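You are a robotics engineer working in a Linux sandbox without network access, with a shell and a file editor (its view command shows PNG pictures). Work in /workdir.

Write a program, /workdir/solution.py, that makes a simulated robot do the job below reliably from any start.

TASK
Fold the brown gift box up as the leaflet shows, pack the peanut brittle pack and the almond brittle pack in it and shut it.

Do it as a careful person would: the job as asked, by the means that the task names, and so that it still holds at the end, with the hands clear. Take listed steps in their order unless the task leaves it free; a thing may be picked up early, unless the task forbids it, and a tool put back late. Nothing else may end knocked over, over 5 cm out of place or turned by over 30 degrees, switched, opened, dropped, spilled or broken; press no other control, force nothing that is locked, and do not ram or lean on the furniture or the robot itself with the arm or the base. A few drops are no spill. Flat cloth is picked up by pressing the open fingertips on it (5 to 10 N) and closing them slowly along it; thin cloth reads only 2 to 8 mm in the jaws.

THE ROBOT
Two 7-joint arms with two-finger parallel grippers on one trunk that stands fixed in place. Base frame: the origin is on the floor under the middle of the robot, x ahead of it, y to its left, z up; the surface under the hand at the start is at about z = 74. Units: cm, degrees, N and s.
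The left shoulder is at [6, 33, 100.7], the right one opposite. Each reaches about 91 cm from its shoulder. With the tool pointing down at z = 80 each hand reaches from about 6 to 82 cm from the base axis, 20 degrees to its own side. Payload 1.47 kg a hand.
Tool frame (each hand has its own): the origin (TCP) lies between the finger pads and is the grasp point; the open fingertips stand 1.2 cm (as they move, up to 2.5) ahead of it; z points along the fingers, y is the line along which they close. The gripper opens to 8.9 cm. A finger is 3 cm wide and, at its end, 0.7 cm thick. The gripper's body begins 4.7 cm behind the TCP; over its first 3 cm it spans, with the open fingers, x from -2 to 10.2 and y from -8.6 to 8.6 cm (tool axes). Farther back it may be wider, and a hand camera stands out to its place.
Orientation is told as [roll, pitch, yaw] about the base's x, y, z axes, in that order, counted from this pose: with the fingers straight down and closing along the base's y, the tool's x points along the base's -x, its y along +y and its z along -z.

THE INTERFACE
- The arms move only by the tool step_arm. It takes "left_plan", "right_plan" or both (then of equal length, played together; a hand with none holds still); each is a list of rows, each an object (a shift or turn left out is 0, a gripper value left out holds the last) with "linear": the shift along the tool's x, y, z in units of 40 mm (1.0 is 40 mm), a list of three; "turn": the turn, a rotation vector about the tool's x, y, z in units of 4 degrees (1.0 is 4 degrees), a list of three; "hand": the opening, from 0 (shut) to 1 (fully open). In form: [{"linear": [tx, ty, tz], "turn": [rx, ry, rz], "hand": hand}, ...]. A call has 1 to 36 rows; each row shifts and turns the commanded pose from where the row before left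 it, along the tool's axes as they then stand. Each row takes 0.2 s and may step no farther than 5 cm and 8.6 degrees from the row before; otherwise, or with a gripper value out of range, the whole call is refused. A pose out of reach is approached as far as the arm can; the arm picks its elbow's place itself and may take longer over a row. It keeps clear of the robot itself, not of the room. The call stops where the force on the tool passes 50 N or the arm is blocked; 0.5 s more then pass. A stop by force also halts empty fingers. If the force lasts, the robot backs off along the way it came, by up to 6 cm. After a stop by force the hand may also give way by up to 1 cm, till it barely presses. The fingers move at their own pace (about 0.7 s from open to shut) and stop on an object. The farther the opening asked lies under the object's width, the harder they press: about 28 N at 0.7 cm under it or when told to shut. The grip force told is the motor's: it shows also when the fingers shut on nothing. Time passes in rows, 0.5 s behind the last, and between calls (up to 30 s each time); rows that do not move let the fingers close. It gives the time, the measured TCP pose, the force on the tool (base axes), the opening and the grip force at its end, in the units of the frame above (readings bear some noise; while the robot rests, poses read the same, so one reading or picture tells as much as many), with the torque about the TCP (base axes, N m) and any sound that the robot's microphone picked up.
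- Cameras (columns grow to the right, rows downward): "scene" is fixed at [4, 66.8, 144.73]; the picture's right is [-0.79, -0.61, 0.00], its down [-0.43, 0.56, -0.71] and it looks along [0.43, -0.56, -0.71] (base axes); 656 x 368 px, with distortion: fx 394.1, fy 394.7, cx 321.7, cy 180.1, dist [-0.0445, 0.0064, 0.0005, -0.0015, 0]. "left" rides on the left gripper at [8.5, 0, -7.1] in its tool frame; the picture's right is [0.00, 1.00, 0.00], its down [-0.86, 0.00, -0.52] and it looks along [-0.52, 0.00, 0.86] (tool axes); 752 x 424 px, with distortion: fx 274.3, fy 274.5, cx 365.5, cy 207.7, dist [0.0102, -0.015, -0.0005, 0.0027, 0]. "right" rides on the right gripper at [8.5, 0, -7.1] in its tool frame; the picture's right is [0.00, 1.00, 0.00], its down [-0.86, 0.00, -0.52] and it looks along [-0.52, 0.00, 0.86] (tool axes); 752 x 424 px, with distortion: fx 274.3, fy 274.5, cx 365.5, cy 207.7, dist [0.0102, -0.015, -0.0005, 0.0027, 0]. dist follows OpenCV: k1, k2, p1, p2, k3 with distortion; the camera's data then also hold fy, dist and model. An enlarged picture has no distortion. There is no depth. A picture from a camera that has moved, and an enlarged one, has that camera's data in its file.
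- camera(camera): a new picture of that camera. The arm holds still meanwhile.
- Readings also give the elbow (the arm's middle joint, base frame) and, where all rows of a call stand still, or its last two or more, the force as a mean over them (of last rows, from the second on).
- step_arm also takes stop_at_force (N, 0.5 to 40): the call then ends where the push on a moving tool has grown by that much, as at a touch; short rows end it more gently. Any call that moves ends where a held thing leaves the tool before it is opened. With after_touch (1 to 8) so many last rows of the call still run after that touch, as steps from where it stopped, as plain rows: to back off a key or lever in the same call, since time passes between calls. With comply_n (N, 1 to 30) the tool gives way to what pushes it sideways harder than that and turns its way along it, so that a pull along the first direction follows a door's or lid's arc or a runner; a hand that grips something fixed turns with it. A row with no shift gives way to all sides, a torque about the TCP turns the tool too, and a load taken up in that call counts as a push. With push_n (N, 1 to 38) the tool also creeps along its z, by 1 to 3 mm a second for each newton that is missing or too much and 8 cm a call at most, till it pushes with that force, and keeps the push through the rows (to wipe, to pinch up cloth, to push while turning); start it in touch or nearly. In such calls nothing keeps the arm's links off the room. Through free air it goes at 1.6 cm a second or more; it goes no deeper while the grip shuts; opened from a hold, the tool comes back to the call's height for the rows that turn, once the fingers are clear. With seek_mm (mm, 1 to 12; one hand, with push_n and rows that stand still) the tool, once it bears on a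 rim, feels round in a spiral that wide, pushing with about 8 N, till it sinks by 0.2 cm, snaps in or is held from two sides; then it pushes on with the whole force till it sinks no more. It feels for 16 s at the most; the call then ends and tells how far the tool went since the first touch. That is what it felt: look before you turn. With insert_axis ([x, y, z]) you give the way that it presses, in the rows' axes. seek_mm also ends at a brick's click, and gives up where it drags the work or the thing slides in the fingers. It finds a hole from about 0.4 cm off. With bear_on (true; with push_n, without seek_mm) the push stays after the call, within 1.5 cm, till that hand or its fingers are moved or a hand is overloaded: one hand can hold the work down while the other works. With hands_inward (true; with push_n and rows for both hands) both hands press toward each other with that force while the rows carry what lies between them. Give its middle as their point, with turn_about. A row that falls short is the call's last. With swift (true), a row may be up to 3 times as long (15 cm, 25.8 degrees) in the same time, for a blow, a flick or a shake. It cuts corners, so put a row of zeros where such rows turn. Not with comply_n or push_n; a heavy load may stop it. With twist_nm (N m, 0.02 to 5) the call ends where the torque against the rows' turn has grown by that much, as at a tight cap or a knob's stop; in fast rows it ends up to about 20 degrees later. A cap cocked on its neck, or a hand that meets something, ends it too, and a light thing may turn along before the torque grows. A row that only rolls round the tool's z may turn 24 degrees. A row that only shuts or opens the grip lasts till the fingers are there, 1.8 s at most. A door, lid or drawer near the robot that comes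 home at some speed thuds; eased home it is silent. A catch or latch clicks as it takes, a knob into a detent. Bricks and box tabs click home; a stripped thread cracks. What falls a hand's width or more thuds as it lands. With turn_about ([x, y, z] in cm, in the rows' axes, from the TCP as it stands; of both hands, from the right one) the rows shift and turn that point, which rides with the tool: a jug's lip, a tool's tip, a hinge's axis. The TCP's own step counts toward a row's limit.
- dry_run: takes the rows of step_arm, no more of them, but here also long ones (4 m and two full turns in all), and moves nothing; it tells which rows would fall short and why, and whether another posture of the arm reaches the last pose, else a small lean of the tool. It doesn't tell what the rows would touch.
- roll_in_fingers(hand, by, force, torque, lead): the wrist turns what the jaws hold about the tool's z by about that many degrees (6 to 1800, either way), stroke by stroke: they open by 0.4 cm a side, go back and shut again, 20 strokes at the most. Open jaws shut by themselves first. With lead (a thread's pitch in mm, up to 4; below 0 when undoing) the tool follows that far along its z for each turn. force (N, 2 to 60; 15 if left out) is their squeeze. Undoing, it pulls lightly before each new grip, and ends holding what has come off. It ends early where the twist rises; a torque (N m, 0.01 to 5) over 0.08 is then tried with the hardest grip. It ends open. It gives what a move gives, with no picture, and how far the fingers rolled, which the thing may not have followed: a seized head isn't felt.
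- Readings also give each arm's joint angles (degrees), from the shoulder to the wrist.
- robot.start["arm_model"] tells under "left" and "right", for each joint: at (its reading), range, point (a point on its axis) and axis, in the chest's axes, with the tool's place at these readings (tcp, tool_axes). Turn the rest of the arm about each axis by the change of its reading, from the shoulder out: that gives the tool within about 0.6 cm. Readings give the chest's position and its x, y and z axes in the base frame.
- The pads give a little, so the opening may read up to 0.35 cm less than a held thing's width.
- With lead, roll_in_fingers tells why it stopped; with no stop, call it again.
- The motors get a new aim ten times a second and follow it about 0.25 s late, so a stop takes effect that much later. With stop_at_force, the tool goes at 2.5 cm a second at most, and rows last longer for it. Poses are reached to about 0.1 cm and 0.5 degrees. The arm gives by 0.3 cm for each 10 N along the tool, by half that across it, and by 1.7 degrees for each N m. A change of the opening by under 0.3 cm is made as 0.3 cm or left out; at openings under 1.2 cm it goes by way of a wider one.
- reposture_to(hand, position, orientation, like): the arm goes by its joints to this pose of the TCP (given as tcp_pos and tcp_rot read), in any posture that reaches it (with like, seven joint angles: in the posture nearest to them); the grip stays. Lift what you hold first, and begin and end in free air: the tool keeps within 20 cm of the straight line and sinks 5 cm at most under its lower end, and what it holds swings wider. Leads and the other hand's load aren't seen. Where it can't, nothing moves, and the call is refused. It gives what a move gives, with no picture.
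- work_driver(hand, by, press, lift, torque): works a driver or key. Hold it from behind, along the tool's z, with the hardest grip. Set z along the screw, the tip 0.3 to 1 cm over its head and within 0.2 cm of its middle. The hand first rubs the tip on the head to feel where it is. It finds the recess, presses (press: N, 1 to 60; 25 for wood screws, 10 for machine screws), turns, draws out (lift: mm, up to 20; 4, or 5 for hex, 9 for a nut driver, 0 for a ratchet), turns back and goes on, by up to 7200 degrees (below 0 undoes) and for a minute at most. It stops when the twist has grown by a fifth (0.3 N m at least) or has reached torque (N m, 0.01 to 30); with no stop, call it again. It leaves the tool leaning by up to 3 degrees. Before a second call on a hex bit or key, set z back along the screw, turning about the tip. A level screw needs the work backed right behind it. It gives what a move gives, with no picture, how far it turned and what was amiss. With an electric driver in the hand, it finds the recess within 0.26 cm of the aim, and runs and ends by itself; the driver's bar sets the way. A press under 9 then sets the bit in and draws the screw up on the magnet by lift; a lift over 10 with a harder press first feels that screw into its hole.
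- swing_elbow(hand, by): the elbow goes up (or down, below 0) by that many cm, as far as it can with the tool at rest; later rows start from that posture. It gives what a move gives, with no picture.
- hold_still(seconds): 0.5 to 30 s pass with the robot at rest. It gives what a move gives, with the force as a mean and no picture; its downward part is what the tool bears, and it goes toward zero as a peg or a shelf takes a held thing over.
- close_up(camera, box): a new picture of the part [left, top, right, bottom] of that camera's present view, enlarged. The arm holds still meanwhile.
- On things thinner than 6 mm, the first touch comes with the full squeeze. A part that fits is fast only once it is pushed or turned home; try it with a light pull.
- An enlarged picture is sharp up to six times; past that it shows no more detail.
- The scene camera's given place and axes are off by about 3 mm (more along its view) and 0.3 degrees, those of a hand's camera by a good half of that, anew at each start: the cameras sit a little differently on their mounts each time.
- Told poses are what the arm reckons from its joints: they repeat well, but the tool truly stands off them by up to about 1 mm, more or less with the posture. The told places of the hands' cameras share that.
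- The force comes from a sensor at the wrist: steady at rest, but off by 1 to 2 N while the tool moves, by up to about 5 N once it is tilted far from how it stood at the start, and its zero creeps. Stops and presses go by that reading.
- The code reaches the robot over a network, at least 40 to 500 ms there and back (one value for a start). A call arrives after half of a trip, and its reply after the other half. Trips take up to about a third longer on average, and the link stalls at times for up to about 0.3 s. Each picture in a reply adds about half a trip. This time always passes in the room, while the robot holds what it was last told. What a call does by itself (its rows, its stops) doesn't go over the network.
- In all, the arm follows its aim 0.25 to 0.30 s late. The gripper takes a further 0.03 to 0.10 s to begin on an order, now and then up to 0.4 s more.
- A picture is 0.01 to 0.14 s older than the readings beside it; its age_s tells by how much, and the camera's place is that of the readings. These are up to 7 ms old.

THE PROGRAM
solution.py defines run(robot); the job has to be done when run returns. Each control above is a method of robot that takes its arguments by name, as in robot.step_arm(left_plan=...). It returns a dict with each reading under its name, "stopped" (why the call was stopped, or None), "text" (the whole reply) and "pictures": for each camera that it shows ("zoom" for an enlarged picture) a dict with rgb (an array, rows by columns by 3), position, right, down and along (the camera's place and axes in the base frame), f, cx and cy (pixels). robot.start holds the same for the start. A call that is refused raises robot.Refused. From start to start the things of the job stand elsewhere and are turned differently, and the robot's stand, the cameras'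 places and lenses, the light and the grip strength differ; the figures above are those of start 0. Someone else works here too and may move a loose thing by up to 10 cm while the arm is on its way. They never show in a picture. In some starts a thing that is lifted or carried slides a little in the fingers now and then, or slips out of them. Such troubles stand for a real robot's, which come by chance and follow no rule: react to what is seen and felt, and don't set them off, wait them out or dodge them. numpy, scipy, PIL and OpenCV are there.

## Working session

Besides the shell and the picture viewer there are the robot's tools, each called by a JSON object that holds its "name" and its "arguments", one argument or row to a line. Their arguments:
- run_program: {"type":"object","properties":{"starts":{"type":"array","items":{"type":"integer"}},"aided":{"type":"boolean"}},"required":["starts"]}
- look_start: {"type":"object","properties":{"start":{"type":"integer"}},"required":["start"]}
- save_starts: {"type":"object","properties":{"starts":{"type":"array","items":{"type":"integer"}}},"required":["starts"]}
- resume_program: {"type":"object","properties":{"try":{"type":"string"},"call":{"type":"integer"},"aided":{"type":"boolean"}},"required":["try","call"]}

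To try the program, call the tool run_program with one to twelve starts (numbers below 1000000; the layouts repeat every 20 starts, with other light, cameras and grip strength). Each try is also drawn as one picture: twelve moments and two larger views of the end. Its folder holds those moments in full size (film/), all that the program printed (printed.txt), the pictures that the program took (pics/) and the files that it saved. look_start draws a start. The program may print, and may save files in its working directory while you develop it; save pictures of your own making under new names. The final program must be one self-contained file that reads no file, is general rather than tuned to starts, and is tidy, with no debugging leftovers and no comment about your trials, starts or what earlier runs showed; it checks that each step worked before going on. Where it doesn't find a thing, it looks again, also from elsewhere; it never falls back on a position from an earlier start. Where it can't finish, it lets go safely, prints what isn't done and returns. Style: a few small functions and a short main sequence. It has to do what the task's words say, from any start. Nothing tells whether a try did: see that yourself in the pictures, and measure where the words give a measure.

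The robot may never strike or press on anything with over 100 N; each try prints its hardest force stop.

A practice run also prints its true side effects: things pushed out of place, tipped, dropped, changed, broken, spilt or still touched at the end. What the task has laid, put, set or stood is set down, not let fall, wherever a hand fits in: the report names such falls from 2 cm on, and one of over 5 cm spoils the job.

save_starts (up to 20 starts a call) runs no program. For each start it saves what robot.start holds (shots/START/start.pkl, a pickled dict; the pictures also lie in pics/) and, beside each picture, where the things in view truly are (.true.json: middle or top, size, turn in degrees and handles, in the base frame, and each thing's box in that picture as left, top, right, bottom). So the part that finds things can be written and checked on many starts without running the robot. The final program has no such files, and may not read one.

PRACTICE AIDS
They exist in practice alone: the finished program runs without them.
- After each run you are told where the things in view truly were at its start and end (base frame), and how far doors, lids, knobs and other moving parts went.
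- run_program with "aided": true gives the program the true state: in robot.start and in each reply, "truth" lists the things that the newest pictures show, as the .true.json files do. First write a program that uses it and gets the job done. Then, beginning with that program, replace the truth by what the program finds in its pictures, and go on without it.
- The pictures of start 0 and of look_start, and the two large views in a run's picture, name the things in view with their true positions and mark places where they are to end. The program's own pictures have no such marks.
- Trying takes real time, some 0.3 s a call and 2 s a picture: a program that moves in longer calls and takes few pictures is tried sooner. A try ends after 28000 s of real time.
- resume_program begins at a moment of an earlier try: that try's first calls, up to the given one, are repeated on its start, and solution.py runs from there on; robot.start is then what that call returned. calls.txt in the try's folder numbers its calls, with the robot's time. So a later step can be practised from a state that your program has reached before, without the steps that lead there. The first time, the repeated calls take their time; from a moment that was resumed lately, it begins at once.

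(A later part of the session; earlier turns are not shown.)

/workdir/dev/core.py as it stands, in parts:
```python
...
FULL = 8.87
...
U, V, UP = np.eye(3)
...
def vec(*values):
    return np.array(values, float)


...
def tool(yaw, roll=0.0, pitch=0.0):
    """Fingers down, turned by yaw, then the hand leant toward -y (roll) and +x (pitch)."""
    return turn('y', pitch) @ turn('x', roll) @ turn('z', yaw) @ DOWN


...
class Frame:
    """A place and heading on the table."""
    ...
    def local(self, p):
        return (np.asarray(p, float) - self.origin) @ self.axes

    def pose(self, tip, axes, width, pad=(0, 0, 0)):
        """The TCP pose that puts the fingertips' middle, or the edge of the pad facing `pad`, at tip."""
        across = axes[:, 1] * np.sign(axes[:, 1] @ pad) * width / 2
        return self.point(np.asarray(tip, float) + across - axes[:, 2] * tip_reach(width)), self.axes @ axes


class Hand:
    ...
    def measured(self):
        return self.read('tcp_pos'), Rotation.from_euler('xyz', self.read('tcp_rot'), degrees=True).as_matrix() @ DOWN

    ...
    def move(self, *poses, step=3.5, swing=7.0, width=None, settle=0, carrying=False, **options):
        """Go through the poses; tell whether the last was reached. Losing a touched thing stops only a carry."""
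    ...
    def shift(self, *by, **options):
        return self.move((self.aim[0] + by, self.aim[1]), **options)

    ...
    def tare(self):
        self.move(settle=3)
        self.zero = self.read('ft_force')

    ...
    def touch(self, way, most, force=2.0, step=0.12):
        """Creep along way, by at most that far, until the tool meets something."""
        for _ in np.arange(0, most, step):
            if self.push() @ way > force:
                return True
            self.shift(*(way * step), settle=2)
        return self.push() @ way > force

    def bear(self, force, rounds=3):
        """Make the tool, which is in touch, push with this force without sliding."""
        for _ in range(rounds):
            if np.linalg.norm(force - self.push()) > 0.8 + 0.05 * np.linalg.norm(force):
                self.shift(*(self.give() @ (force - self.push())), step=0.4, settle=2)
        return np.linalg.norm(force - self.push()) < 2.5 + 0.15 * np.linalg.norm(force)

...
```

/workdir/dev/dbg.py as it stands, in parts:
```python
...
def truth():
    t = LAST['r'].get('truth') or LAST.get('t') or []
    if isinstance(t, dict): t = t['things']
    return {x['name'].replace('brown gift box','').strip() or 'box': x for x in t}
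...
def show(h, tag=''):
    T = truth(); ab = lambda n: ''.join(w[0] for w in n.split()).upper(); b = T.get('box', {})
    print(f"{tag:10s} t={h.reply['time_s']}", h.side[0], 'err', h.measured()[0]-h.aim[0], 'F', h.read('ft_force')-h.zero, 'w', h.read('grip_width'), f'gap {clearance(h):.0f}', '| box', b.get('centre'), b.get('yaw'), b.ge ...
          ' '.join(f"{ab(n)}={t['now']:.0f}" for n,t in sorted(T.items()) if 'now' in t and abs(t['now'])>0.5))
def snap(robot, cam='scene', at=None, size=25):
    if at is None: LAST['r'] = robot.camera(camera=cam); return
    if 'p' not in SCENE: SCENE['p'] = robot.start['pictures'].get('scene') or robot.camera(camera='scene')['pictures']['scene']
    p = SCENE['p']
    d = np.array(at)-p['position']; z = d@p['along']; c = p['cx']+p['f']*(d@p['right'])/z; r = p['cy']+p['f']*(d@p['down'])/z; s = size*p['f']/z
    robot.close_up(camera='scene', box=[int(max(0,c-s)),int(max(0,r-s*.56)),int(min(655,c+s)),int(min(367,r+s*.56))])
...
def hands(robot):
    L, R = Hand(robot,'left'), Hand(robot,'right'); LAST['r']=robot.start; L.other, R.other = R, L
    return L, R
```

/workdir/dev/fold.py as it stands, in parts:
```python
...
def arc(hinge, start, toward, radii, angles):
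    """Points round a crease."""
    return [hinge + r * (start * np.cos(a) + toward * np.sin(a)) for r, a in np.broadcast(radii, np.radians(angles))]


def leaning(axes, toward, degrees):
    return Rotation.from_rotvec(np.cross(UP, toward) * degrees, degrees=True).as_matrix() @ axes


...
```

```bash
cd /workdir; ls; ls dev runs | head -80; cat dev/core.py
```

```text
dev
pics
runs
shots
solution.py
start0
dev:
a.jpg
a.png
b.jpg
base.py
core.py
dbg.py
e1.py
fitc.py
fold.py
m_left0.jpg
m_left1.jpg
m_right0.jpg
m_right1.jpg
m_scene0.jpg
m_scene1.jpg
mont.py
rect.py
rect_raw.png
top.py
truth.py
util.py

runs:
002_start0
003_start0
004_start0
005_start0
006_start0
007_start0
008_start0
009_start0
010_start3
011_start4
012_start4
013_start4
014_start4
015_start4
016_start4
017_start4
018_start4
019_start4
020_start4
021_start4
022_start4
023_start4
024_start4
025_start4
import re

import numpy as np
import cv2
from scipy.spatial.transform import Rotation

DOWN = np.diag([-1.0, 1.0, -1.0])
FULL = 8.87
TABLE = 74.0
U, V, UP = np.eye(3)


class Trouble(Exception):
    """A step could not be done."""


def vec(*values):
    return np.array(values, float)


def turn(axis, degrees):
    return Rotation.from_euler(axis, degrees, degrees=True).as_matrix()


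def tool(yaw, roll=0.0, pitch=0.0):
    """Fingers down, turned by yaw, then the hand leant toward -y (roll) and +x (pitch)."""
    return turn('y', pitch) @ turn('x', roll) @ turn('z', yaw) @ DOWN


def tip_reach(width):
    """How far the fingertips stand ahead of the TCP at this opening."""
    return np.sqrt(30.25 - (width / 2 - 0.89) ** 2) - 2.98


class Frame:
    """A place and heading on the table."""

    def __init__(self, x, y, yaw):
        self.origin, self.yaw, self.axes = vec(x, y, TABLE), yaw, turn('z', yaw)

    def point(self, p):
        return self.origin + np.asarray(p, float) @ self.axes.T

    def local(self, p):
        return (np.asarray(p, float) - self.origin) @ self.axes

    def pose(self, tip, axes, width, pad=(0, 0, 0)):
        """The TCP pose that puts the fingertips' middle, or the edge of the pad facing `pad`, at tip."""
        across = axes[:, 1] * np.sign(axes[:, 1] @ pad) * width / 2
        return self.point(np.asarray(tip, float) + across - axes[:, 2] * tip_reach(width)), self.axes @ axes


class Hand:
    """One arm, with the pose that it was last told."""

    def __init__(self, robot, side):
        self.robot, self.side, self.reply, self.other = robot, side, robot.start, None
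        self.aim = self.measured()
        self.zero = vec(0, 0, 0)
        self.model = arm_model(robot)[side]

    def read(self, name):
        return np.array(self.reply[f'{self.side}_{name}'], float)

    def measured(self):
        return self.read('tcp_pos'), Rotation.from_euler('xyz', self.read('tcp_rot'), degrees=True).as_matrix() @ DOWN

    def route(self, poses, step, swing):
        """The poses, filled in so that each is one row from the one before."""
        route, (p, axes) = [], self.aim
        for goal, goal_axes in poses:
            twist = Rotation.from_matrix(axes.T @ goal_axes).as_rotvec()
            n = int(max(np.linalg.norm(goal - p) / step, np.degrees(np.linalg.norm(twist)) / swing) - 1e-6) + 1
            route += [(p + (goal - p) * i / n, axes @ Rotation.from_rotvec(twist * i / n).as_matrix())
                      for i in range(1, n + 1)]
            p, axes = goal, goal_axes
        return route

    def move(self, *poses, step=3.5, swing=7.0, width=None, settle=0, carrying=False, **options):
        """Go through the poses; tell whether the last was reached. Losing a touched thing stops only a carry."""
        route = self.route(poses, step, swing)
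        route += [route[-1] if route else self.aim] * settle
        while route:
            part = route[:36]
            rows = [{'linear': ((q - p) @ axes / 4).tolist(),
                     'turn': (Rotation.from_matrix(axes.T @ after).as_rotvec(degrees=True) / 4).tolist()}
                    for (p, axes), (q, after) in zip([self.aim] + part, part)]
            if width is not None:
                rows = [dict(row, hand=min(width / FULL, 1.0)) for row in rows]
            self.reply = self.robot.step_arm(**{self.side + '_plan': rows}, **options)
            log(self)
            why = self.reply['stopped'] or ''
            if not why and 'out of reach' not in self.reply['text']:
                self.aim, route = part[-1], route[36:]
                continue
            self.aim = self.measured()
            self.other.resume(self.reply)
            if carrying or 'left the tool' not in why:
                return False
            route = self.route(route[max(int(re.search(r'row (\d+)', why)[1]) - 2, 0):], step, swing)
        return True

    def resume(self, reply):
        """A stop of the other arm slackens this one too: take up the old pose again."""
        self.reply, before = reply, self.aim
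        self.aim = self.measured()
        if np.linalg.norm(before[0] - self.aim[0]) > 0.3:
            self.move(before, step=1)

    def shift(self, *by, **options):
        return self.move((self.aim[0] + by, self.aim[1]), **options)

    def grip(self, width):
        self.move(width=width, settle=4)
        return float(self.read('grip_width'))

    def tare(self):
        self.move(settle=3)
        self.zero = self.read('ft_force')

    def wait(self, seconds):
        self.reply = self.robot.hold_still(seconds=seconds)
        log(self)

    def give(self):
        """How far the tool yields for each newton, as a matrix: a little in each joint and a little all round."""
        model, spin, offset, lines = self.model, np.eye(3), np.zeros(3), []
        for axis, point, by in zip(model['axis'], model['point'], self.read('joint angles') - model['at']):
            axis, point = spin @ axis, spin @ point + offset
            lines.append((axis, point))
            step = Rotation.from_rotvec(axis * by, degrees=True).as_matrix()
            spin, offset = step @ spin, step @ (offset - point) + point
        levers = np.array([np.cross(axis, spin @ model['tcp'] + offset - point) for axis, point in lines])
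        return 12e-6 * levers.T @ levers + 0.018 * np.eye(3)

    def push(self):
        """The force that the tool puts on what it touches."""
        return self.zero - self.read('ft_force')

    def touch(self, way, most, force=2.0, step=0.12):
        """Creep along way, by at most that far, until the tool meets something."""
        for _ in np.arange(0, most, step):
            if self.push() @ way > force:
                return True
            self.shift(*(way * step), settle=2)
        return self.push() @ way > force

    def bear(self, force, rounds=3):
        """Make the tool, which is in touch, push with this force without sliding."""
        for _ in range(rounds):
            if np.linalg.norm(force - self.push()) > 0.8 + 0.05 * np.linalg.norm(force):
                self.shift(*(self.give() @ (force - self.push())), step=0.4, settle=2)
        return np.linalg.norm(force - self.push()) < 2.5 + 0.15 * np.linalg.norm(force)

    def swing_to(self, pose, yaw):
        """Go by the joints, elbow up, to a pose in free air; yaw tells how the wrist is to be wound."""
        p, axes = pose
        sign = 1 if self.side == 'left' else -1
        bearing = np.degrees(np.arctan2(33 - sign * p[1], p[0] - 6))
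        like = [bearing, 15, 0, 110, 0, 80, np.clip(bearing - 180 + sign * yaw, -170, 170)]
        rpy = Rotation.from_matrix(axes @ DOWN).as_euler('xyz', degrees=True)
        self.reply = self.robot.reposture_to(hand=self.side, position=p.tolist(), orientation=rpy.tolist(),
                                             like=[float(q) for q in like])
        log(self)
        self.aim = self.measured()
        self.move(pose)
```

```bash
cd /workdir; cat dev/dbg.py; cat dev/fold.py; cat dev/e1.py; cat dev/util.py
```

```text
import pickle
np.set_printoptions(precision=2, suppress=True, linewidth=200)
LAST = {}
NCALL = [0]
DATA = []
def log(h):
    r = h.reply; LAST['r'] = r; NCALL[0] += 1
    if r.get('truth'): LAST['t'] = r['truth']
    extra = [l for l in r['text'].split('\n') if any(k in l for k in ('reach','sound','click','heard','left the','slid'))]
    if (r['stopped'] and 'stop_at' not in str(r['stopped'])) or extra: print('   !!', r['time_s'], h.side, r['stopped'], extra)
def rec(h):
    DATA.append(dict(side=h.side, aim=h.aim, meas=h.measured(), F=h.read('ft_force')-h.zero, T=h.read('wrist_torque'), q=h.read('joint angles')))
def dump(robot):
    pickle.dump((DATA, robot.start.get('arm_model')), open('data.pkl','wb'))
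def truth():
    t = LAST['r'].get('truth') or LAST.get('t') or []
    if isinstance(t, dict): t = t['things']
    return {x['name'].replace('brown gift box','').strip() or 'box': x for x in t}
def true_frame():
    T = truth(); c = np.array(T['box']['centre'][:2]); yaw = T['box']['yaw']
    if 'lid' in T and abs(T['lid']['now'])<40 and 'front wall' in T:
        d = np.array(T['lid']['pivot'][:2]) - T['front wall']['pivot'][:2]
        yaw = (yaw + ((np.degrees(np.arctan2(d[1], d[0]))-90-yaw+180)%360-180)*0.6)
    return Frame(c[0], c[1], yaw)
def show(h, tag=''):
    T = truth(); ab = lambda n: ''.join(w[0] for w in n.split()).upper(); b = T.get('box', {})
    print(f"{tag:10s} t={h.reply['time_s']}", h.side[0], 'err', h.measured()[0]-h.aim[0], 'F', h.read('ft_force')-h.zero, 'w', h.read('grip_width'), f'gap {clearance(h):.0f}', '| box', b.get('centre'), b.get('yaw'), b.get('tilt'),
          ' '.join(f"{ab(n)}={t['now']:.0f}" for n,t in sorted(T.items()) if 'now' in t and abs(t['now'])>0.5))
def snap(robot, cam='scene', at=None, size=25):
    if at is None: LAST['r'] = robot.camera(camera=cam); return
    if 'p' not in SCENE: SCENE['p'] = robot.start['pictures'].get('scene') or robot.camera(camera='scene')['pictures']['scene']
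    p = SCENE['p']
    d = np.array(at)-p['position']; z = d@p['along']; c = p['cx']+p['f']*(d@p['right'])/z; r = p['cy']+p['f']*(d@p['down'])/z; s = size*p['f']/z
    robot.close_up(camera='scene', box=[int(max(0,c-s)),int(max(0,r-s*.56)),int(min(655,c+s)),int(min(367,r+s*.56))])
SCENE = {}
def arm_model(robot): return robot.start.get('arm_model') or {'left': {'at': [39.52, -15.84, -14.57, 119.68, -4.05, 75.72, -153.41], 'range': [[-175.0, 175.0], [-116.0, 118.0], [-175.0, 175.0], [-3.0, 181.0], [-175.0, 175.0], [-95.0, 178.0], [-175.0, 175.0]], 'point': [[6.0, 33.0, 0.0], [6.0, 33.0, 0.0], [-0.17, 38.09, 28.19], [4.44, 36.0, 29.57], [36.1, 20.84, 28.61], [36.1, 20.84, 28.61], [42.9, 17.45, 18.91]], 'axis': [[0.0, 0.0, -1.0], [0.6364, 0.7714, 0.0], [0.2106, -0.1737, -0.962], [0.4292, 0.9006, -0.0687], [-0.8674, 0.4322, 0.2467], [0.4459, 0.8951, -0.0002], [0.0002, 0.0001, 1.0]], 'slides': [False, False, False, False, False, False, False], 'tcp': [42.9, 17.45, 3.93], 'tool_axes': [[-1.0, -0.0019, 0.0002], [-0.0019, 1.0, -0.0001], [-0.0002, -0.0001, -1.0]]}, 'right': {'at': [80.71, -29.89, -48.45, 123.31, -22.39, 78.45, -138.96], 'range': [[-175.0, 175.0], [-116.0, 118.0], [-175.0, 175.0], [-3.0, 181.0], [-175.0, 175.0], [-95.0, 178.0], [-175.0, 175.0]], 'point': [[6.0, -33.0, 0.0], [6.0, -33.0, 0.0], [3.64, -47.41, 25.4], [8.01, -45.06, 27.14], [36.34, -24.31, 27.31], [36.34, -24.31, 27.31], [42.07, -19.32, 17.61]], 'axis': [[0.0, 0.0, 1.0], [-0.9869, 0.1615, 0.0], [-0.0805, -0.4917, 0.867], [-0.5497, 0.7475, 0.3729], [0.7391, 0.6433, -0.2], [-0.6566, 0.7543, -0.0003], [0.0004, 0.0, -1.0]], 'slides': [False, False, False, False, False, False, False], 'tcp': [42.08, -19.32, 2.63], 'tool_axes': [[-1.0, -0.0001, -0.0004], [-0.0001, 1.0, 0.0], [0.0004, 0.0, -1.0]]}}

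def capsules(reply, side, model):
    spin, off, A, P = np.eye(3), np.zeros(3), [], []
    for axis, point, by in zip(model['axis'], model['point'], np.array(reply[side+'_joint angles'])-model['at']):
        A.append(spin@axis); P.append(spin@point+off); st = Rotation.from_rotvec(A[-1]*by, degrees=True).as_matrix()
        spin, off = st@spin, st@(off-P[-1])+P[-1]
    tcp = spin@model['tcp']+off; ax = Rotation.from_euler('xyz', reply[side+'_tcp_rot'], degrees=True).as_matrix()@DOWN
    x,y,z = ax.T; w = 2.2+reply[side+'_grip_width']/2
    return [(P[1],P[3],5.5),(P[3],P[5],4.5),(P[5]-6*A[5],P[5]+6*A[5],4.2),(P[5],P[6]-9*z,4.3),(P[6]-10*z,tcp-9*z,4.2),(tcp-7*z-w*y,tcp-7*z+w*y,2),(tcp+8.5*x-8*z,tcp+3*x-12*z,2),
            (tcp+1*z+(w-2)*y,tcp-5*z+(w-1)*y,1.3),(tcp+1*z-(w-2)*y,tcp-5*z-(w-1)*y,1.3)]
def clearance(h):
    M = arm_model(h.robot); t = np.linspace(0,1,12)[:,None]
    a, b = [capsules(h.reply, s, M[s]) for s in ('left','right')]
    return min(np.linalg.norm((p+(q-p)*t)[:,None]-(u+(v-u)*t)[None],axis=2).min()-r-s for p,q,r in a for u,v,s in b)
def hands(robot):
    L, R = Hand(robot,'left'), Hand(robot,'right'); LAST['r']=robot.start; L.other, R.other = R, L
    return L, R

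CARD = 0.3
JAW = 4.4


def pin(hand, box, at, axes, force=30):
    """Press the spread fingertips on the box floor."""
    low = CARD + abs(axes[2, 0]) * 1.5
    hand.move(box.pose((*at, 8), axes, 6), width=6)
    hand.move(box.pose((*at, low + 0.6), axes, 6))
    hand.tare()
    hand.move(box.pose((*at, low), axes, 6), step=0.4, settle=1)
    if not (hand.touch(-UP, 0.8) and hand.bear(-force * UP)):
        raise Trouble('the box could not be held down')


def unpin(hand):
    hand.bear(-8 * UP, rounds=1)
    hand.shift(*(hand.give() @ UP * 16), step=0.5)
    hand.move((hand.aim[0] - 9 * hand.aim[1][:, 2], hand.aim[1]))


def arc(hinge, start, toward, radii, angles):
    """Points round a crease."""
    return [hinge + r * (start * np.cos(a) + toward * np.sin(a)) for r, a in np.broadcast(radii, np.radians(angles))]


def leaning(axes, toward, degrees):
    return Rotation.from_rotvec(np.cross(UP, toward) * degrees, degrees=True).as_matrix() @ axes


def prise(hand, holder, box, hinge, out, length, axes):
    """Bend a flat flap up a little, by the friction of a finger pad on its edge."""
    edge, way, force = hinge + out * length, box.axes @ -out, max(62 / length, 5)
    at = lambda gap, height: box.pose(edge + gap * out + height * UP, axes, FULL, -out)
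    holder.bear(-34 * UP - way * force / 2); show(holder,'brace')
    hand.move(at(0.6, 7), width=FULL)
    hand.move(at(0.6, 0.6))
    hand.tare()
    hand.move(at(0.6, 0.15), step=0.4, settle=1)
    hand.touch(-UP, 0.8, force=1.2, step=0.08); show(hand,'table')
    hand.shift(*(way * 0.45), step=0.3, settle=1)
    hand.touch(way, 1.2, force=4); show(hand,'edge')
    hand.bear(way * force - 1.2 * UP); show(hand,'bear')
    print('   edge off', box.local(hand.measured()[0]) - box.local(at(0, 0)[0]))
    angles, give = np.linspace(4, 34, 9), hand.give()
    start = hand.aim[0] - give @ way * force
    pushes = np.add(arc(0, -out, -UP, force, angles), arc(0, UP, -out, 16 / length, angles))
    hand.move(*[(start + box.axes @ (p - edge) + give @ box.axes @ push, hand.aim[1])
                for p, push in zip(arc(hinge, out, UP, length, angles), pushes)], step=1.5); show(hand,'flick')
    hand.move(at(0.9, 0.55 * length), step=1.5); show(hand,'off')


def raise_flap(hand, holder, box, hinge, out, length, yaw, angle, hold):
    """Fold a flat flap up to this angle and let it spring back."""
    axes = leaning(tool(yaw), out, 3.3)
    at = lambda radii, angles: [box.pose(p, axes, JAW, -out) for p in arc(hinge + 0.25 * UP, out, UP, length + np.array(radii), angles)]
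    prise(hand, holder, box, hinge, out, length, axes)
    hand.move(*at([1.5], 25), width=JAW, settle=2)
    hand.move(*at([0.8, 0], 0))
    hand.move(*at([-0.45, -0.6, -0.75, -0.95, -1.15, -1.35], [4, 10, 18, 29, 45, 60]), step=length / 6); show(hand,'under')
    hand.move(*at(-1.35, np.linspace(75, angle, 5))); show(hand,'over')
    hand.wait(hold); show(hand,'held')
    hand.move(*at([-1.2, -1.2, -1, 0], np.linspace(angle, 45, 5)[1:]))
    hand.shift(0, 0, 6); show(hand,'back')


def wrap(hand, frame, hinge, start, toward, axes, radius, gap, hold, lead, width=5.8):
    """Push a flap round its crease with one finger, then squeeze it against its panel, which the other one backs."""
    corner = start * 1.5 * abs(start @ axes[:, 0])
    tips = [hinge + lead] + [p + corner - n * CARD / 2 - toward * 0.7 * (n @ toward > 0.2) for p, n in zip(
        arc(hinge, start, toward, radius, range(0, 121, 15)), arc(0, toward, -start, 1, range(0, 121, 15)))]
    path = [frame.pose(tip, axes, width, -toward) for tip in tips]
    away = lambda pose: (pose[0] - 6 * pose[1][:, 2], pose[1])
    hand.move(away(path[0]), width=width)
    hand.move(path[0])
    hand.move(*path[1:], step=0.9); show(hand,'round')
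    hand.move(frame.pose(hinge - start * 3 - toward * CARD / 2, axes, gap, toward), width=gap, step=0.8, settle=1); show(hand,'squeeze')
    hand.wait(hold); show(hand,'held')
    hand.move(path[-1], width=width, settle=1)
    hand.move(away(hand.aim), settle=1); show(hand,'rest')


def fold_ear(hand, box, su, sv, axes, gap, hold):
    wrap(hand, box, vec(su * 8.75, sv * 7.33, 2.0), sv * V, -su * U, axes, 3.9, gap, hold, vec(su * 4, sv * 5.4, 0))
def run(robot):
    L, R = hands(robot)
    box = true_frame()
    L.swing_to(box.pose((0,12,22), tool(270), FULL), 270)
    R.swing_to(box.pose((0,-10,18), tool(90,33), 6), -270)
    pin(R, box, (0,-3), tool(90,33)); show(R,'pin')
    L.move(box.pose((10,8,12), tool(270), FULL))
    raise_flap(L, R, box, vec(8.6,2.5,0), U, 4.45, 270, 146, 6)
    L.move(box.pose((10,9,10), tool(270), FULL), box.pose((-10,9,10), tool(270), FULL))
    raise_flap(L, R, box, vec(-8.6,2.5,0), -U, 4.45, 270, 142, 6)
    R.bear(-20*UP)
    print('CALL', NCALL)
    fold_ear(L, box, -1, 1, tool(270,-15), 2.2, 3)
    fold_ear(L, box, 1, 1, tool(270,-15), 2.2, 3)
    unpin(R); R.move(box.pose((0,-14,12), tool(90,15), 0)); show(R,'unpin')
    pin(L, box, (0,2), tool(270,-30), 20); show(L,'pin')
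    print('CALL', NCALL)
    fold_ear(R, box, -1, -1, tool(90,15), 2.2, 3)
    fold_ear(R, box, 1, -1, tool(90,15), 2.2, 3)
    R.move(box.pose((0,-15,12), tool(180), 0))
    print('CALL', NCALL)
    snap(robot,'right')
    raise_flap(R, L, box, vec(0,-7.65,0), -V, 9.3, 180, 100, 2)
    snap(robot,'right')
    snap(robot,'scene',box.point((0,0,2)),25)
import json, cv2, numpy as np
def load(path):
    p=json.load(open(path+'.json'))
    p={k:(np.array(v) if isinstance(v,list) else v) for k,v in p.items()}
    p['rgb']=cv2.imread(path+'.png')[:,:,::-1]
    return p
def project(pic,P):
    d=np.asarray(P,float)-pic['position']
    z=d@pic['along']; x=d@pic['right']/z; y=d@pic['down']/z
    if 'dist' in pic and pic['dist'] is not None:
        k1,k2,p1,p2,k3=pic['dist']; r2=x*x+y*y; k=1+r2*(k1+r2*(k2+r2*k3))
        x,y=x*k+2*p1*x*y+p2*(r2+2*x*x), y*k+p1*(r2+2*y*y)+2*p2*x*y
    return np.stack([pic['cx']+pic['f']*x, pic['cy']+pic.get('fy',pic['f'])*y],-1)
```

```bash
cd /workdir; tail -30 runs/025_start4/printed.txt; ls runs/025_start4 runs/025_start4/pics runs/025_start4/film; tail -40 runs/025_start4/calls.txt; ls shots shots/4 start0 start0/pics
```

```text
held       t=115.6 l err [0.09 0.1  0.06] F [-2.5  0.7 -0.1] w 2.27 gap 6 | box [47.9, 19.1, 74.1] 3.0 0 LBE=155 LFE=-1 LS=90 RBE=-1 RFE=-1 RS=79
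rest       t=117.8 l err [0.03 0.07 0.09] F [-0.5  0.   0. ] w 5.89 gap 12 | box [47.9, 19.1, 74.1] 3.0 0 LBE=89 LFE=-1 LS=77 RBE=-1 RFE=-1 RS=79
round      t=125.5 l err [0.05 0.02 0.12] F [-0.8  0.7  0.2] w 5.89 gap 9 | box [47.9, 19.1, 74.1] 3.0 0 LBE=89 LFE=-1 LS=77 RBE=118 RFE=-1 RS=80
squeeze    t=127.1 l err [0.09 0.08 0.12] F [-0.3  0.7  0.5] w 2.19 gap 7 | box [47.9, 19.1, 74.1] 3.0 0 LBE=89 LFE=-1 LS=77 RBE=158 RFE=-1 RS=87
held       t=130.7 l err [0.08 0.11 0.11] F [ 0.2  0.9 -0.5] w 2.19 gap 7 | box [47.9, 19.1, 74.1] 3.0 0 LBE=89 LFE=-1 LS=77 RBE=157 RFE=-1 RS=87
rest       t=132.8 l err [-0.01  0.17  0.19] F [-0.3  0.1 -0.2] w 5.81 gap 12 | box [47.9, 19.1, 74.1] 3.0 0 LBE=89 LFE=-1 LS=77 RBE=90 RFE=-1 RS=76
   !! 135.0 right stopped in row 5 (right hand): the held thing left the tool; the commanded pose is now the measured one ['stopped in row 5 (right hand): the held thing left the tool; the commanded pose is now the measured one']
unpin      t=139.9 r err [ 0.03 -0.02 -0.08] F [ 0.5  0.9 -1. ] w 5.99 gap 19 | box [47.9, 19.2, 74.2] 3.0 0 LBE=89 LFE=-1 LS=77 RBE=90 RFE=-1 RS=76
pin        t=150.6 l err [ 0.54 -0.01  0.95] F [ 0.9 -0.7 19.8] w 6.21 gap 16 | box [47.9, 19.2, 74.1] 3.0 0 LBE=89 LFE=-1 LS=77 RBE=90 RFE=-1 RS=76
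CALL [87]
round      t=158.6 r err [0.13 0.06 0.01] F [ 0.6  0.  -0.5] w 5.67 gap 7 | box [47.9, 19.2, 74.1] 3.0 0 LBE=89 LFE=118 LS=82 RBE=90 RFE=-1 RS=76
squeeze    t=160.2 r err [ 0.05  0.02 -0.05] F [-0.5  0.2 -0.5] w 2.24 gap 5 | box [47.9, 19.2, 74.1] 3.0 0 LBE=89 LFE=156 LS=89 RBE=90 RFE=-1 RS=76
held       t=163.7 r err [ 0.08  0.01 -0.05] F [-0.9  1.2 -0.4] w 2.24 gap 5 | box [47.9, 19.2, 74.1] 3.0 0 LBE=89 LFE=156 LS=90 RBE=90 RFE=-1 RS=76
rest       t=165.9 r err [ 0.1   0.01 -0.02] F [ 0.4  0.5 -0.5] w 5.83 gap 11 | box [47.9, 19.2, 74.1] 3.0 0 LBE=89 LFE=89 LS=77 RBE=90 RFE=-1 RS=76
round      t=174.7 r err [ 0.04 -0.07 -0.11] F [ 0.1 -0.1 -0.7] w 5.83 gap 8 | box [47.9, 19.2, 74.1] 3.0 0 LBE=89 LFE=89 LS=77 RBE=90 RFE=116 RS=79
squeeze    t=176.3 r err [ 0.04  0.01 -0.07] F [ 0.7  0.3 -0.6] w 2.27 gap 6 | box [47.9, 19.2, 74.1] 3.0 0 LBE=89 LFE=89 LS=77 RBE=90 RFE=156 RS=87
held       t=179.8 r err [ 0.04 -0.03 -0.1 ] F [ 0.5  0.5 -0.8] w 2.27 gap 6 | box [47.9, 19.2, 74.1] 3.0 0 LBE=89 LFE=89 LS=77 RBE=90 RFE=156 RS=87
rest       t=182.0 r err [ 0.11 -0.09 -0.07] F [ 0.3  0.3 -0.7] w 5.75 gap 11 | box [47.9, 19.2, 74.1] 3.0 0 LBE=89 LFE=89 LS=77 RBE=90 RFE=89 RS=76
CALL [102]
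brace      t=188.1 l err [0.99 0.24 1.74] F [ 0.4  2.8 32. ] w 6.4 gap 12 | box [47.9, 19.2, 74.1] 3.0 0 LBE=89 LFE=89 LS=77 RBE=90 RFE=89 RS=76
table      t=194.8 r err [-0.02 -0.    0.02] F [0.9 0.5 1.6] w 8.88 gap 8 | box [47.9, 19.2, 74.1] 3.0 0 LBE=89 LFE=89 LS=77 RBE=90 RFE=89 RS=76
edge       t=199.5 r err [ 0.06 -0.3  -0.01] F [-1.4 -4.4  4.1] w 8.88 gap 8 | box [47.9, 19.2, 74.1] 3.0 0 LBE=89 LFE=89 LS=77 RBE=90 RFE=89 RS=76
bear       t=201.9 r err [ 0.16 -0.6  -0.28] F [ 0.4 -6.8  0.8] w 8.88 gap 8 | box [47.9, 19.2, 74.1] 3.0 0 LBE=89 LFE=89 LS=77 RBE=90 RFE=89 RS=76
   edge off [ 0.03 -0.08 -0.02]
flick      t=204.2 r err [-0.02  0.01 -0.11] F [0.1 0.  0.1] w 8.88 gap 6 | box [47.9, 19.2, 74.1] 3.0 0 LBE=89 LFE=89 LS=77 RBE=90 RFE=89 RS=76
off        t=205.2 r err [ 0.01 -0.   -0.07] F [0.1 0.3 0.4] w 8.88 gap 9 | box [47.9, 19.2, 74.1] 3.0 0 LBE=89 LFE=89 LS=77 RBE=90 RFE=89 RS=76
under      t=210.0 r err [-0.03 -0.02 -0.08] F [0.1 0.2 0. ] w 4.43 gap 8 | box [47.9, 19.2, 74.1] 3.0 0 LBE=89 LFE=89 LS=77 RBE=90 RFE=89 RS=76
over       t=212.3 r err [0.06 0.   0.05] F [0. 0. 0.] w 4.43 gap 4 | box [47.9, 19.2, 74.1] 3.0 0 LBE=89 LFE=89 LS=77 RBE=90 RFE=89 RS=76
held       t=214.9 r err [ 0.07  0.01 -0.04] F [0.2 0.1 0.2] w 4.43 gap 4 | box [47.9, 19.2, 74.1] 3.0 0 LBE=89 LFE=89 LS=77 RBE=90 RFE=89 RS=76
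back       t=218.1 r err [-0.04 -0.04 -0.12] F [-0.1 -0.1 -0.2] w 4.43 gap 10 | box [47.9, 19.2, 74.1] 3.0 0 LBE=89 LFE=89 LS=77 RBE=90 RFE=89 RS=76
runs/025_start4:
calls.txt
film
film.png
pics
printed.txt
solution.py

runs/025_start4/film:
00_0s.png
01_17s.png
02_30s.png
03_48s.png
04_67s.png
05_85s.png
06_99s.png
07_117s.png
08_140s.png
09_168s.png
10_190s.png
11_218s.png

runs/025_start4/pics:
000_left.json
000_left.png
000_right.json
000_right.png
000_scene.json
000_scene.png
129_right.json
129_right.png
156_right.json
156_right.png
157_zoom.json
157_zoom.png
89 154.0 s step_arm
90 158.6 s step_arm
91 160.2 s step_arm
92 163.7 s hold_still
93 164.7 s step_arm
94 165.9 s step_arm
95 168.2 s step_arm
96 169.3 s step_arm
97 174.7 s step_arm
98 176.3 s step_arm
99 179.8 s hold_still
100 180.8 s step_arm
101 182.0 s step_arm
102 185.2 s step_arm
103 185.3 s camera
104 186.9 s step_arm
105 188.1 s step_arm
106 189.0 s step_arm
107 190.0 s step_arm
108 191.2 s step_arm
109 192.4 s step_arm
110 193.6 s step_arm
111 194.8 s step_arm
112 195.9 s step_arm
113 197.1 s step_arm
114 198.3 s step_arm
115 199.5 s step_arm
116 200.7 s step_arm
117 201.9 s step_arm
118 204.2 s step_arm
119 205.2 s step_arm
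120 206.4 s step_arm
121 207.6 s step_arm
122 210.0 s step_arm
123 212.3 s step_arm
124 214.9 s hold_still
125 217.1 s step_arm
126 218.1 s step_arm
127 218.1 s camera
128 218.2 s close_up
shots:
0
1
10
11
12
13
14
15
16
17
18
19
2
3
4
5
6
7
8
9

shots/4:
pics
start.pkl

start0:
pics

start0/pics:
000_left.json
000_left.png
000_right.json
000_right.png
000_scene.json
000_scene.png
```

View /workdir/runs/025_start4/pics/157_zoom.png

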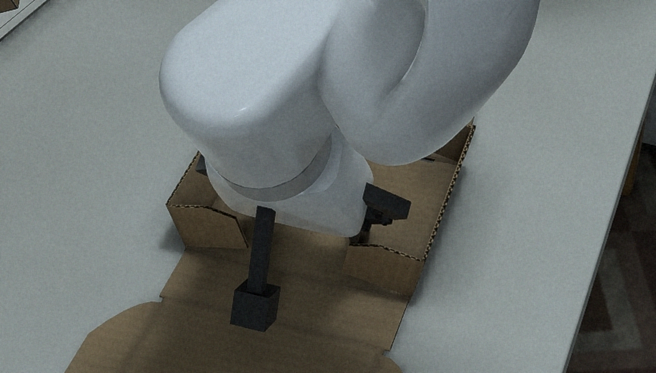

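View /workdir/runs/025_start4/pics/129_right.png

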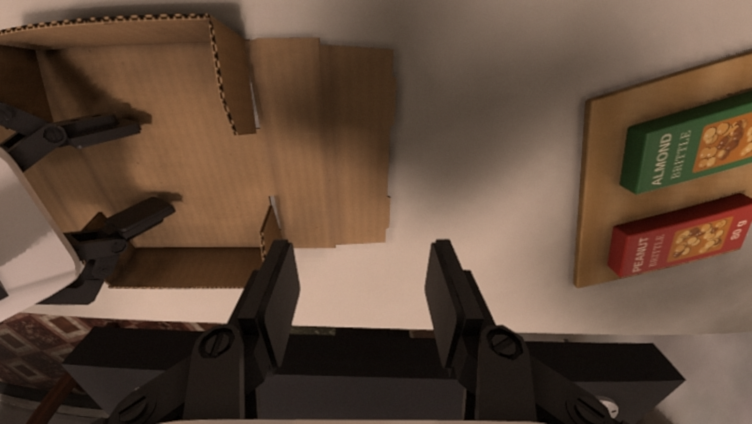

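View /workdir/start0/pics/000_scene.png

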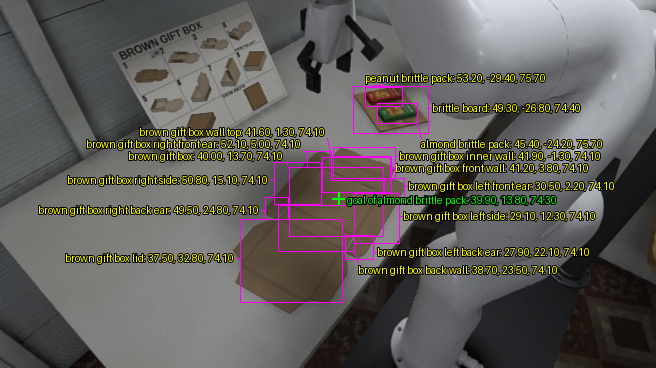

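```bash
cd /workdir; cat > dev/e2.py <<'EOF'
def run(robot):
    L, R = hands(robot)
    box = Frame(47.9,19.2,3.0)
    show(L,'start')
    hinge, out, length = vec(0,-7.65,0), -V, 9.3
    axes = leaning(tool(180), out, 3.3)
    hand, holder = R, L
    for force in (6.7, 10):
        edge, way = hinge + out * length, box.axes @ -out
        at = lambda gap, height: box.pose(edge + gap * out + height * UP, axes, FULL, -out)
        holder.bear(-34 * UP - way * force / 2); show(holder,'brace')
        hand.move(at(0.6, 7), width=FULL)
        hand.move(at(0.6, 0.6))
        hand.tare()
        hand.move(at(0.6, 0.15), step=0.4, settle=1)
        hand.touch(-UP, 0.8, force=1.2, step=0.08); show(hand,'table')
        hand.shift(*(way * 0.45), step=0.3, settle=1)
        hand.touch(way, 1.2, force=4); show(hand,'edge')
        hand.bear(way * force - 1.2 * UP); show(hand,'bear')
        print('   edge off', box.local(hand.measured()[0]) - box.local(at(0, 0)[0]))
        angles, give = np.array([2,4,7,10,14,18,23,28,34]), hand.give()
        start = hand.aim[0] - give @ way * force
        pushes = np.add(arc(0, -out, -UP, force, angles), arc(0, UP, -out, 16 / length, angles))
        for a, p, push in zip(angles, arc(hinge, out, UP, length, angles), pushes):
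            hand.move((start + box.axes @ (p - edge) + give @ box.axes @ push, hand.aim[1]), settle=1); show(hand,f'flick{a}')
            print('      ', box.local(hand.measured()[0]) - box.local(at(0, 0)[0]))
        snap(robot,'right')
        hand.move(at(0.9, 0.55 * length), step=1.5); show(hand,'off')
        if truth()['front wall']['now'] > 3 or truth()['inner wall']['now'] > 3: break
    snap(robot,'right')
EOF
cat dev/core.py dev/dbg.py dev/fold.py dev/e2.py > solution.py
```

```text
(no output)
```

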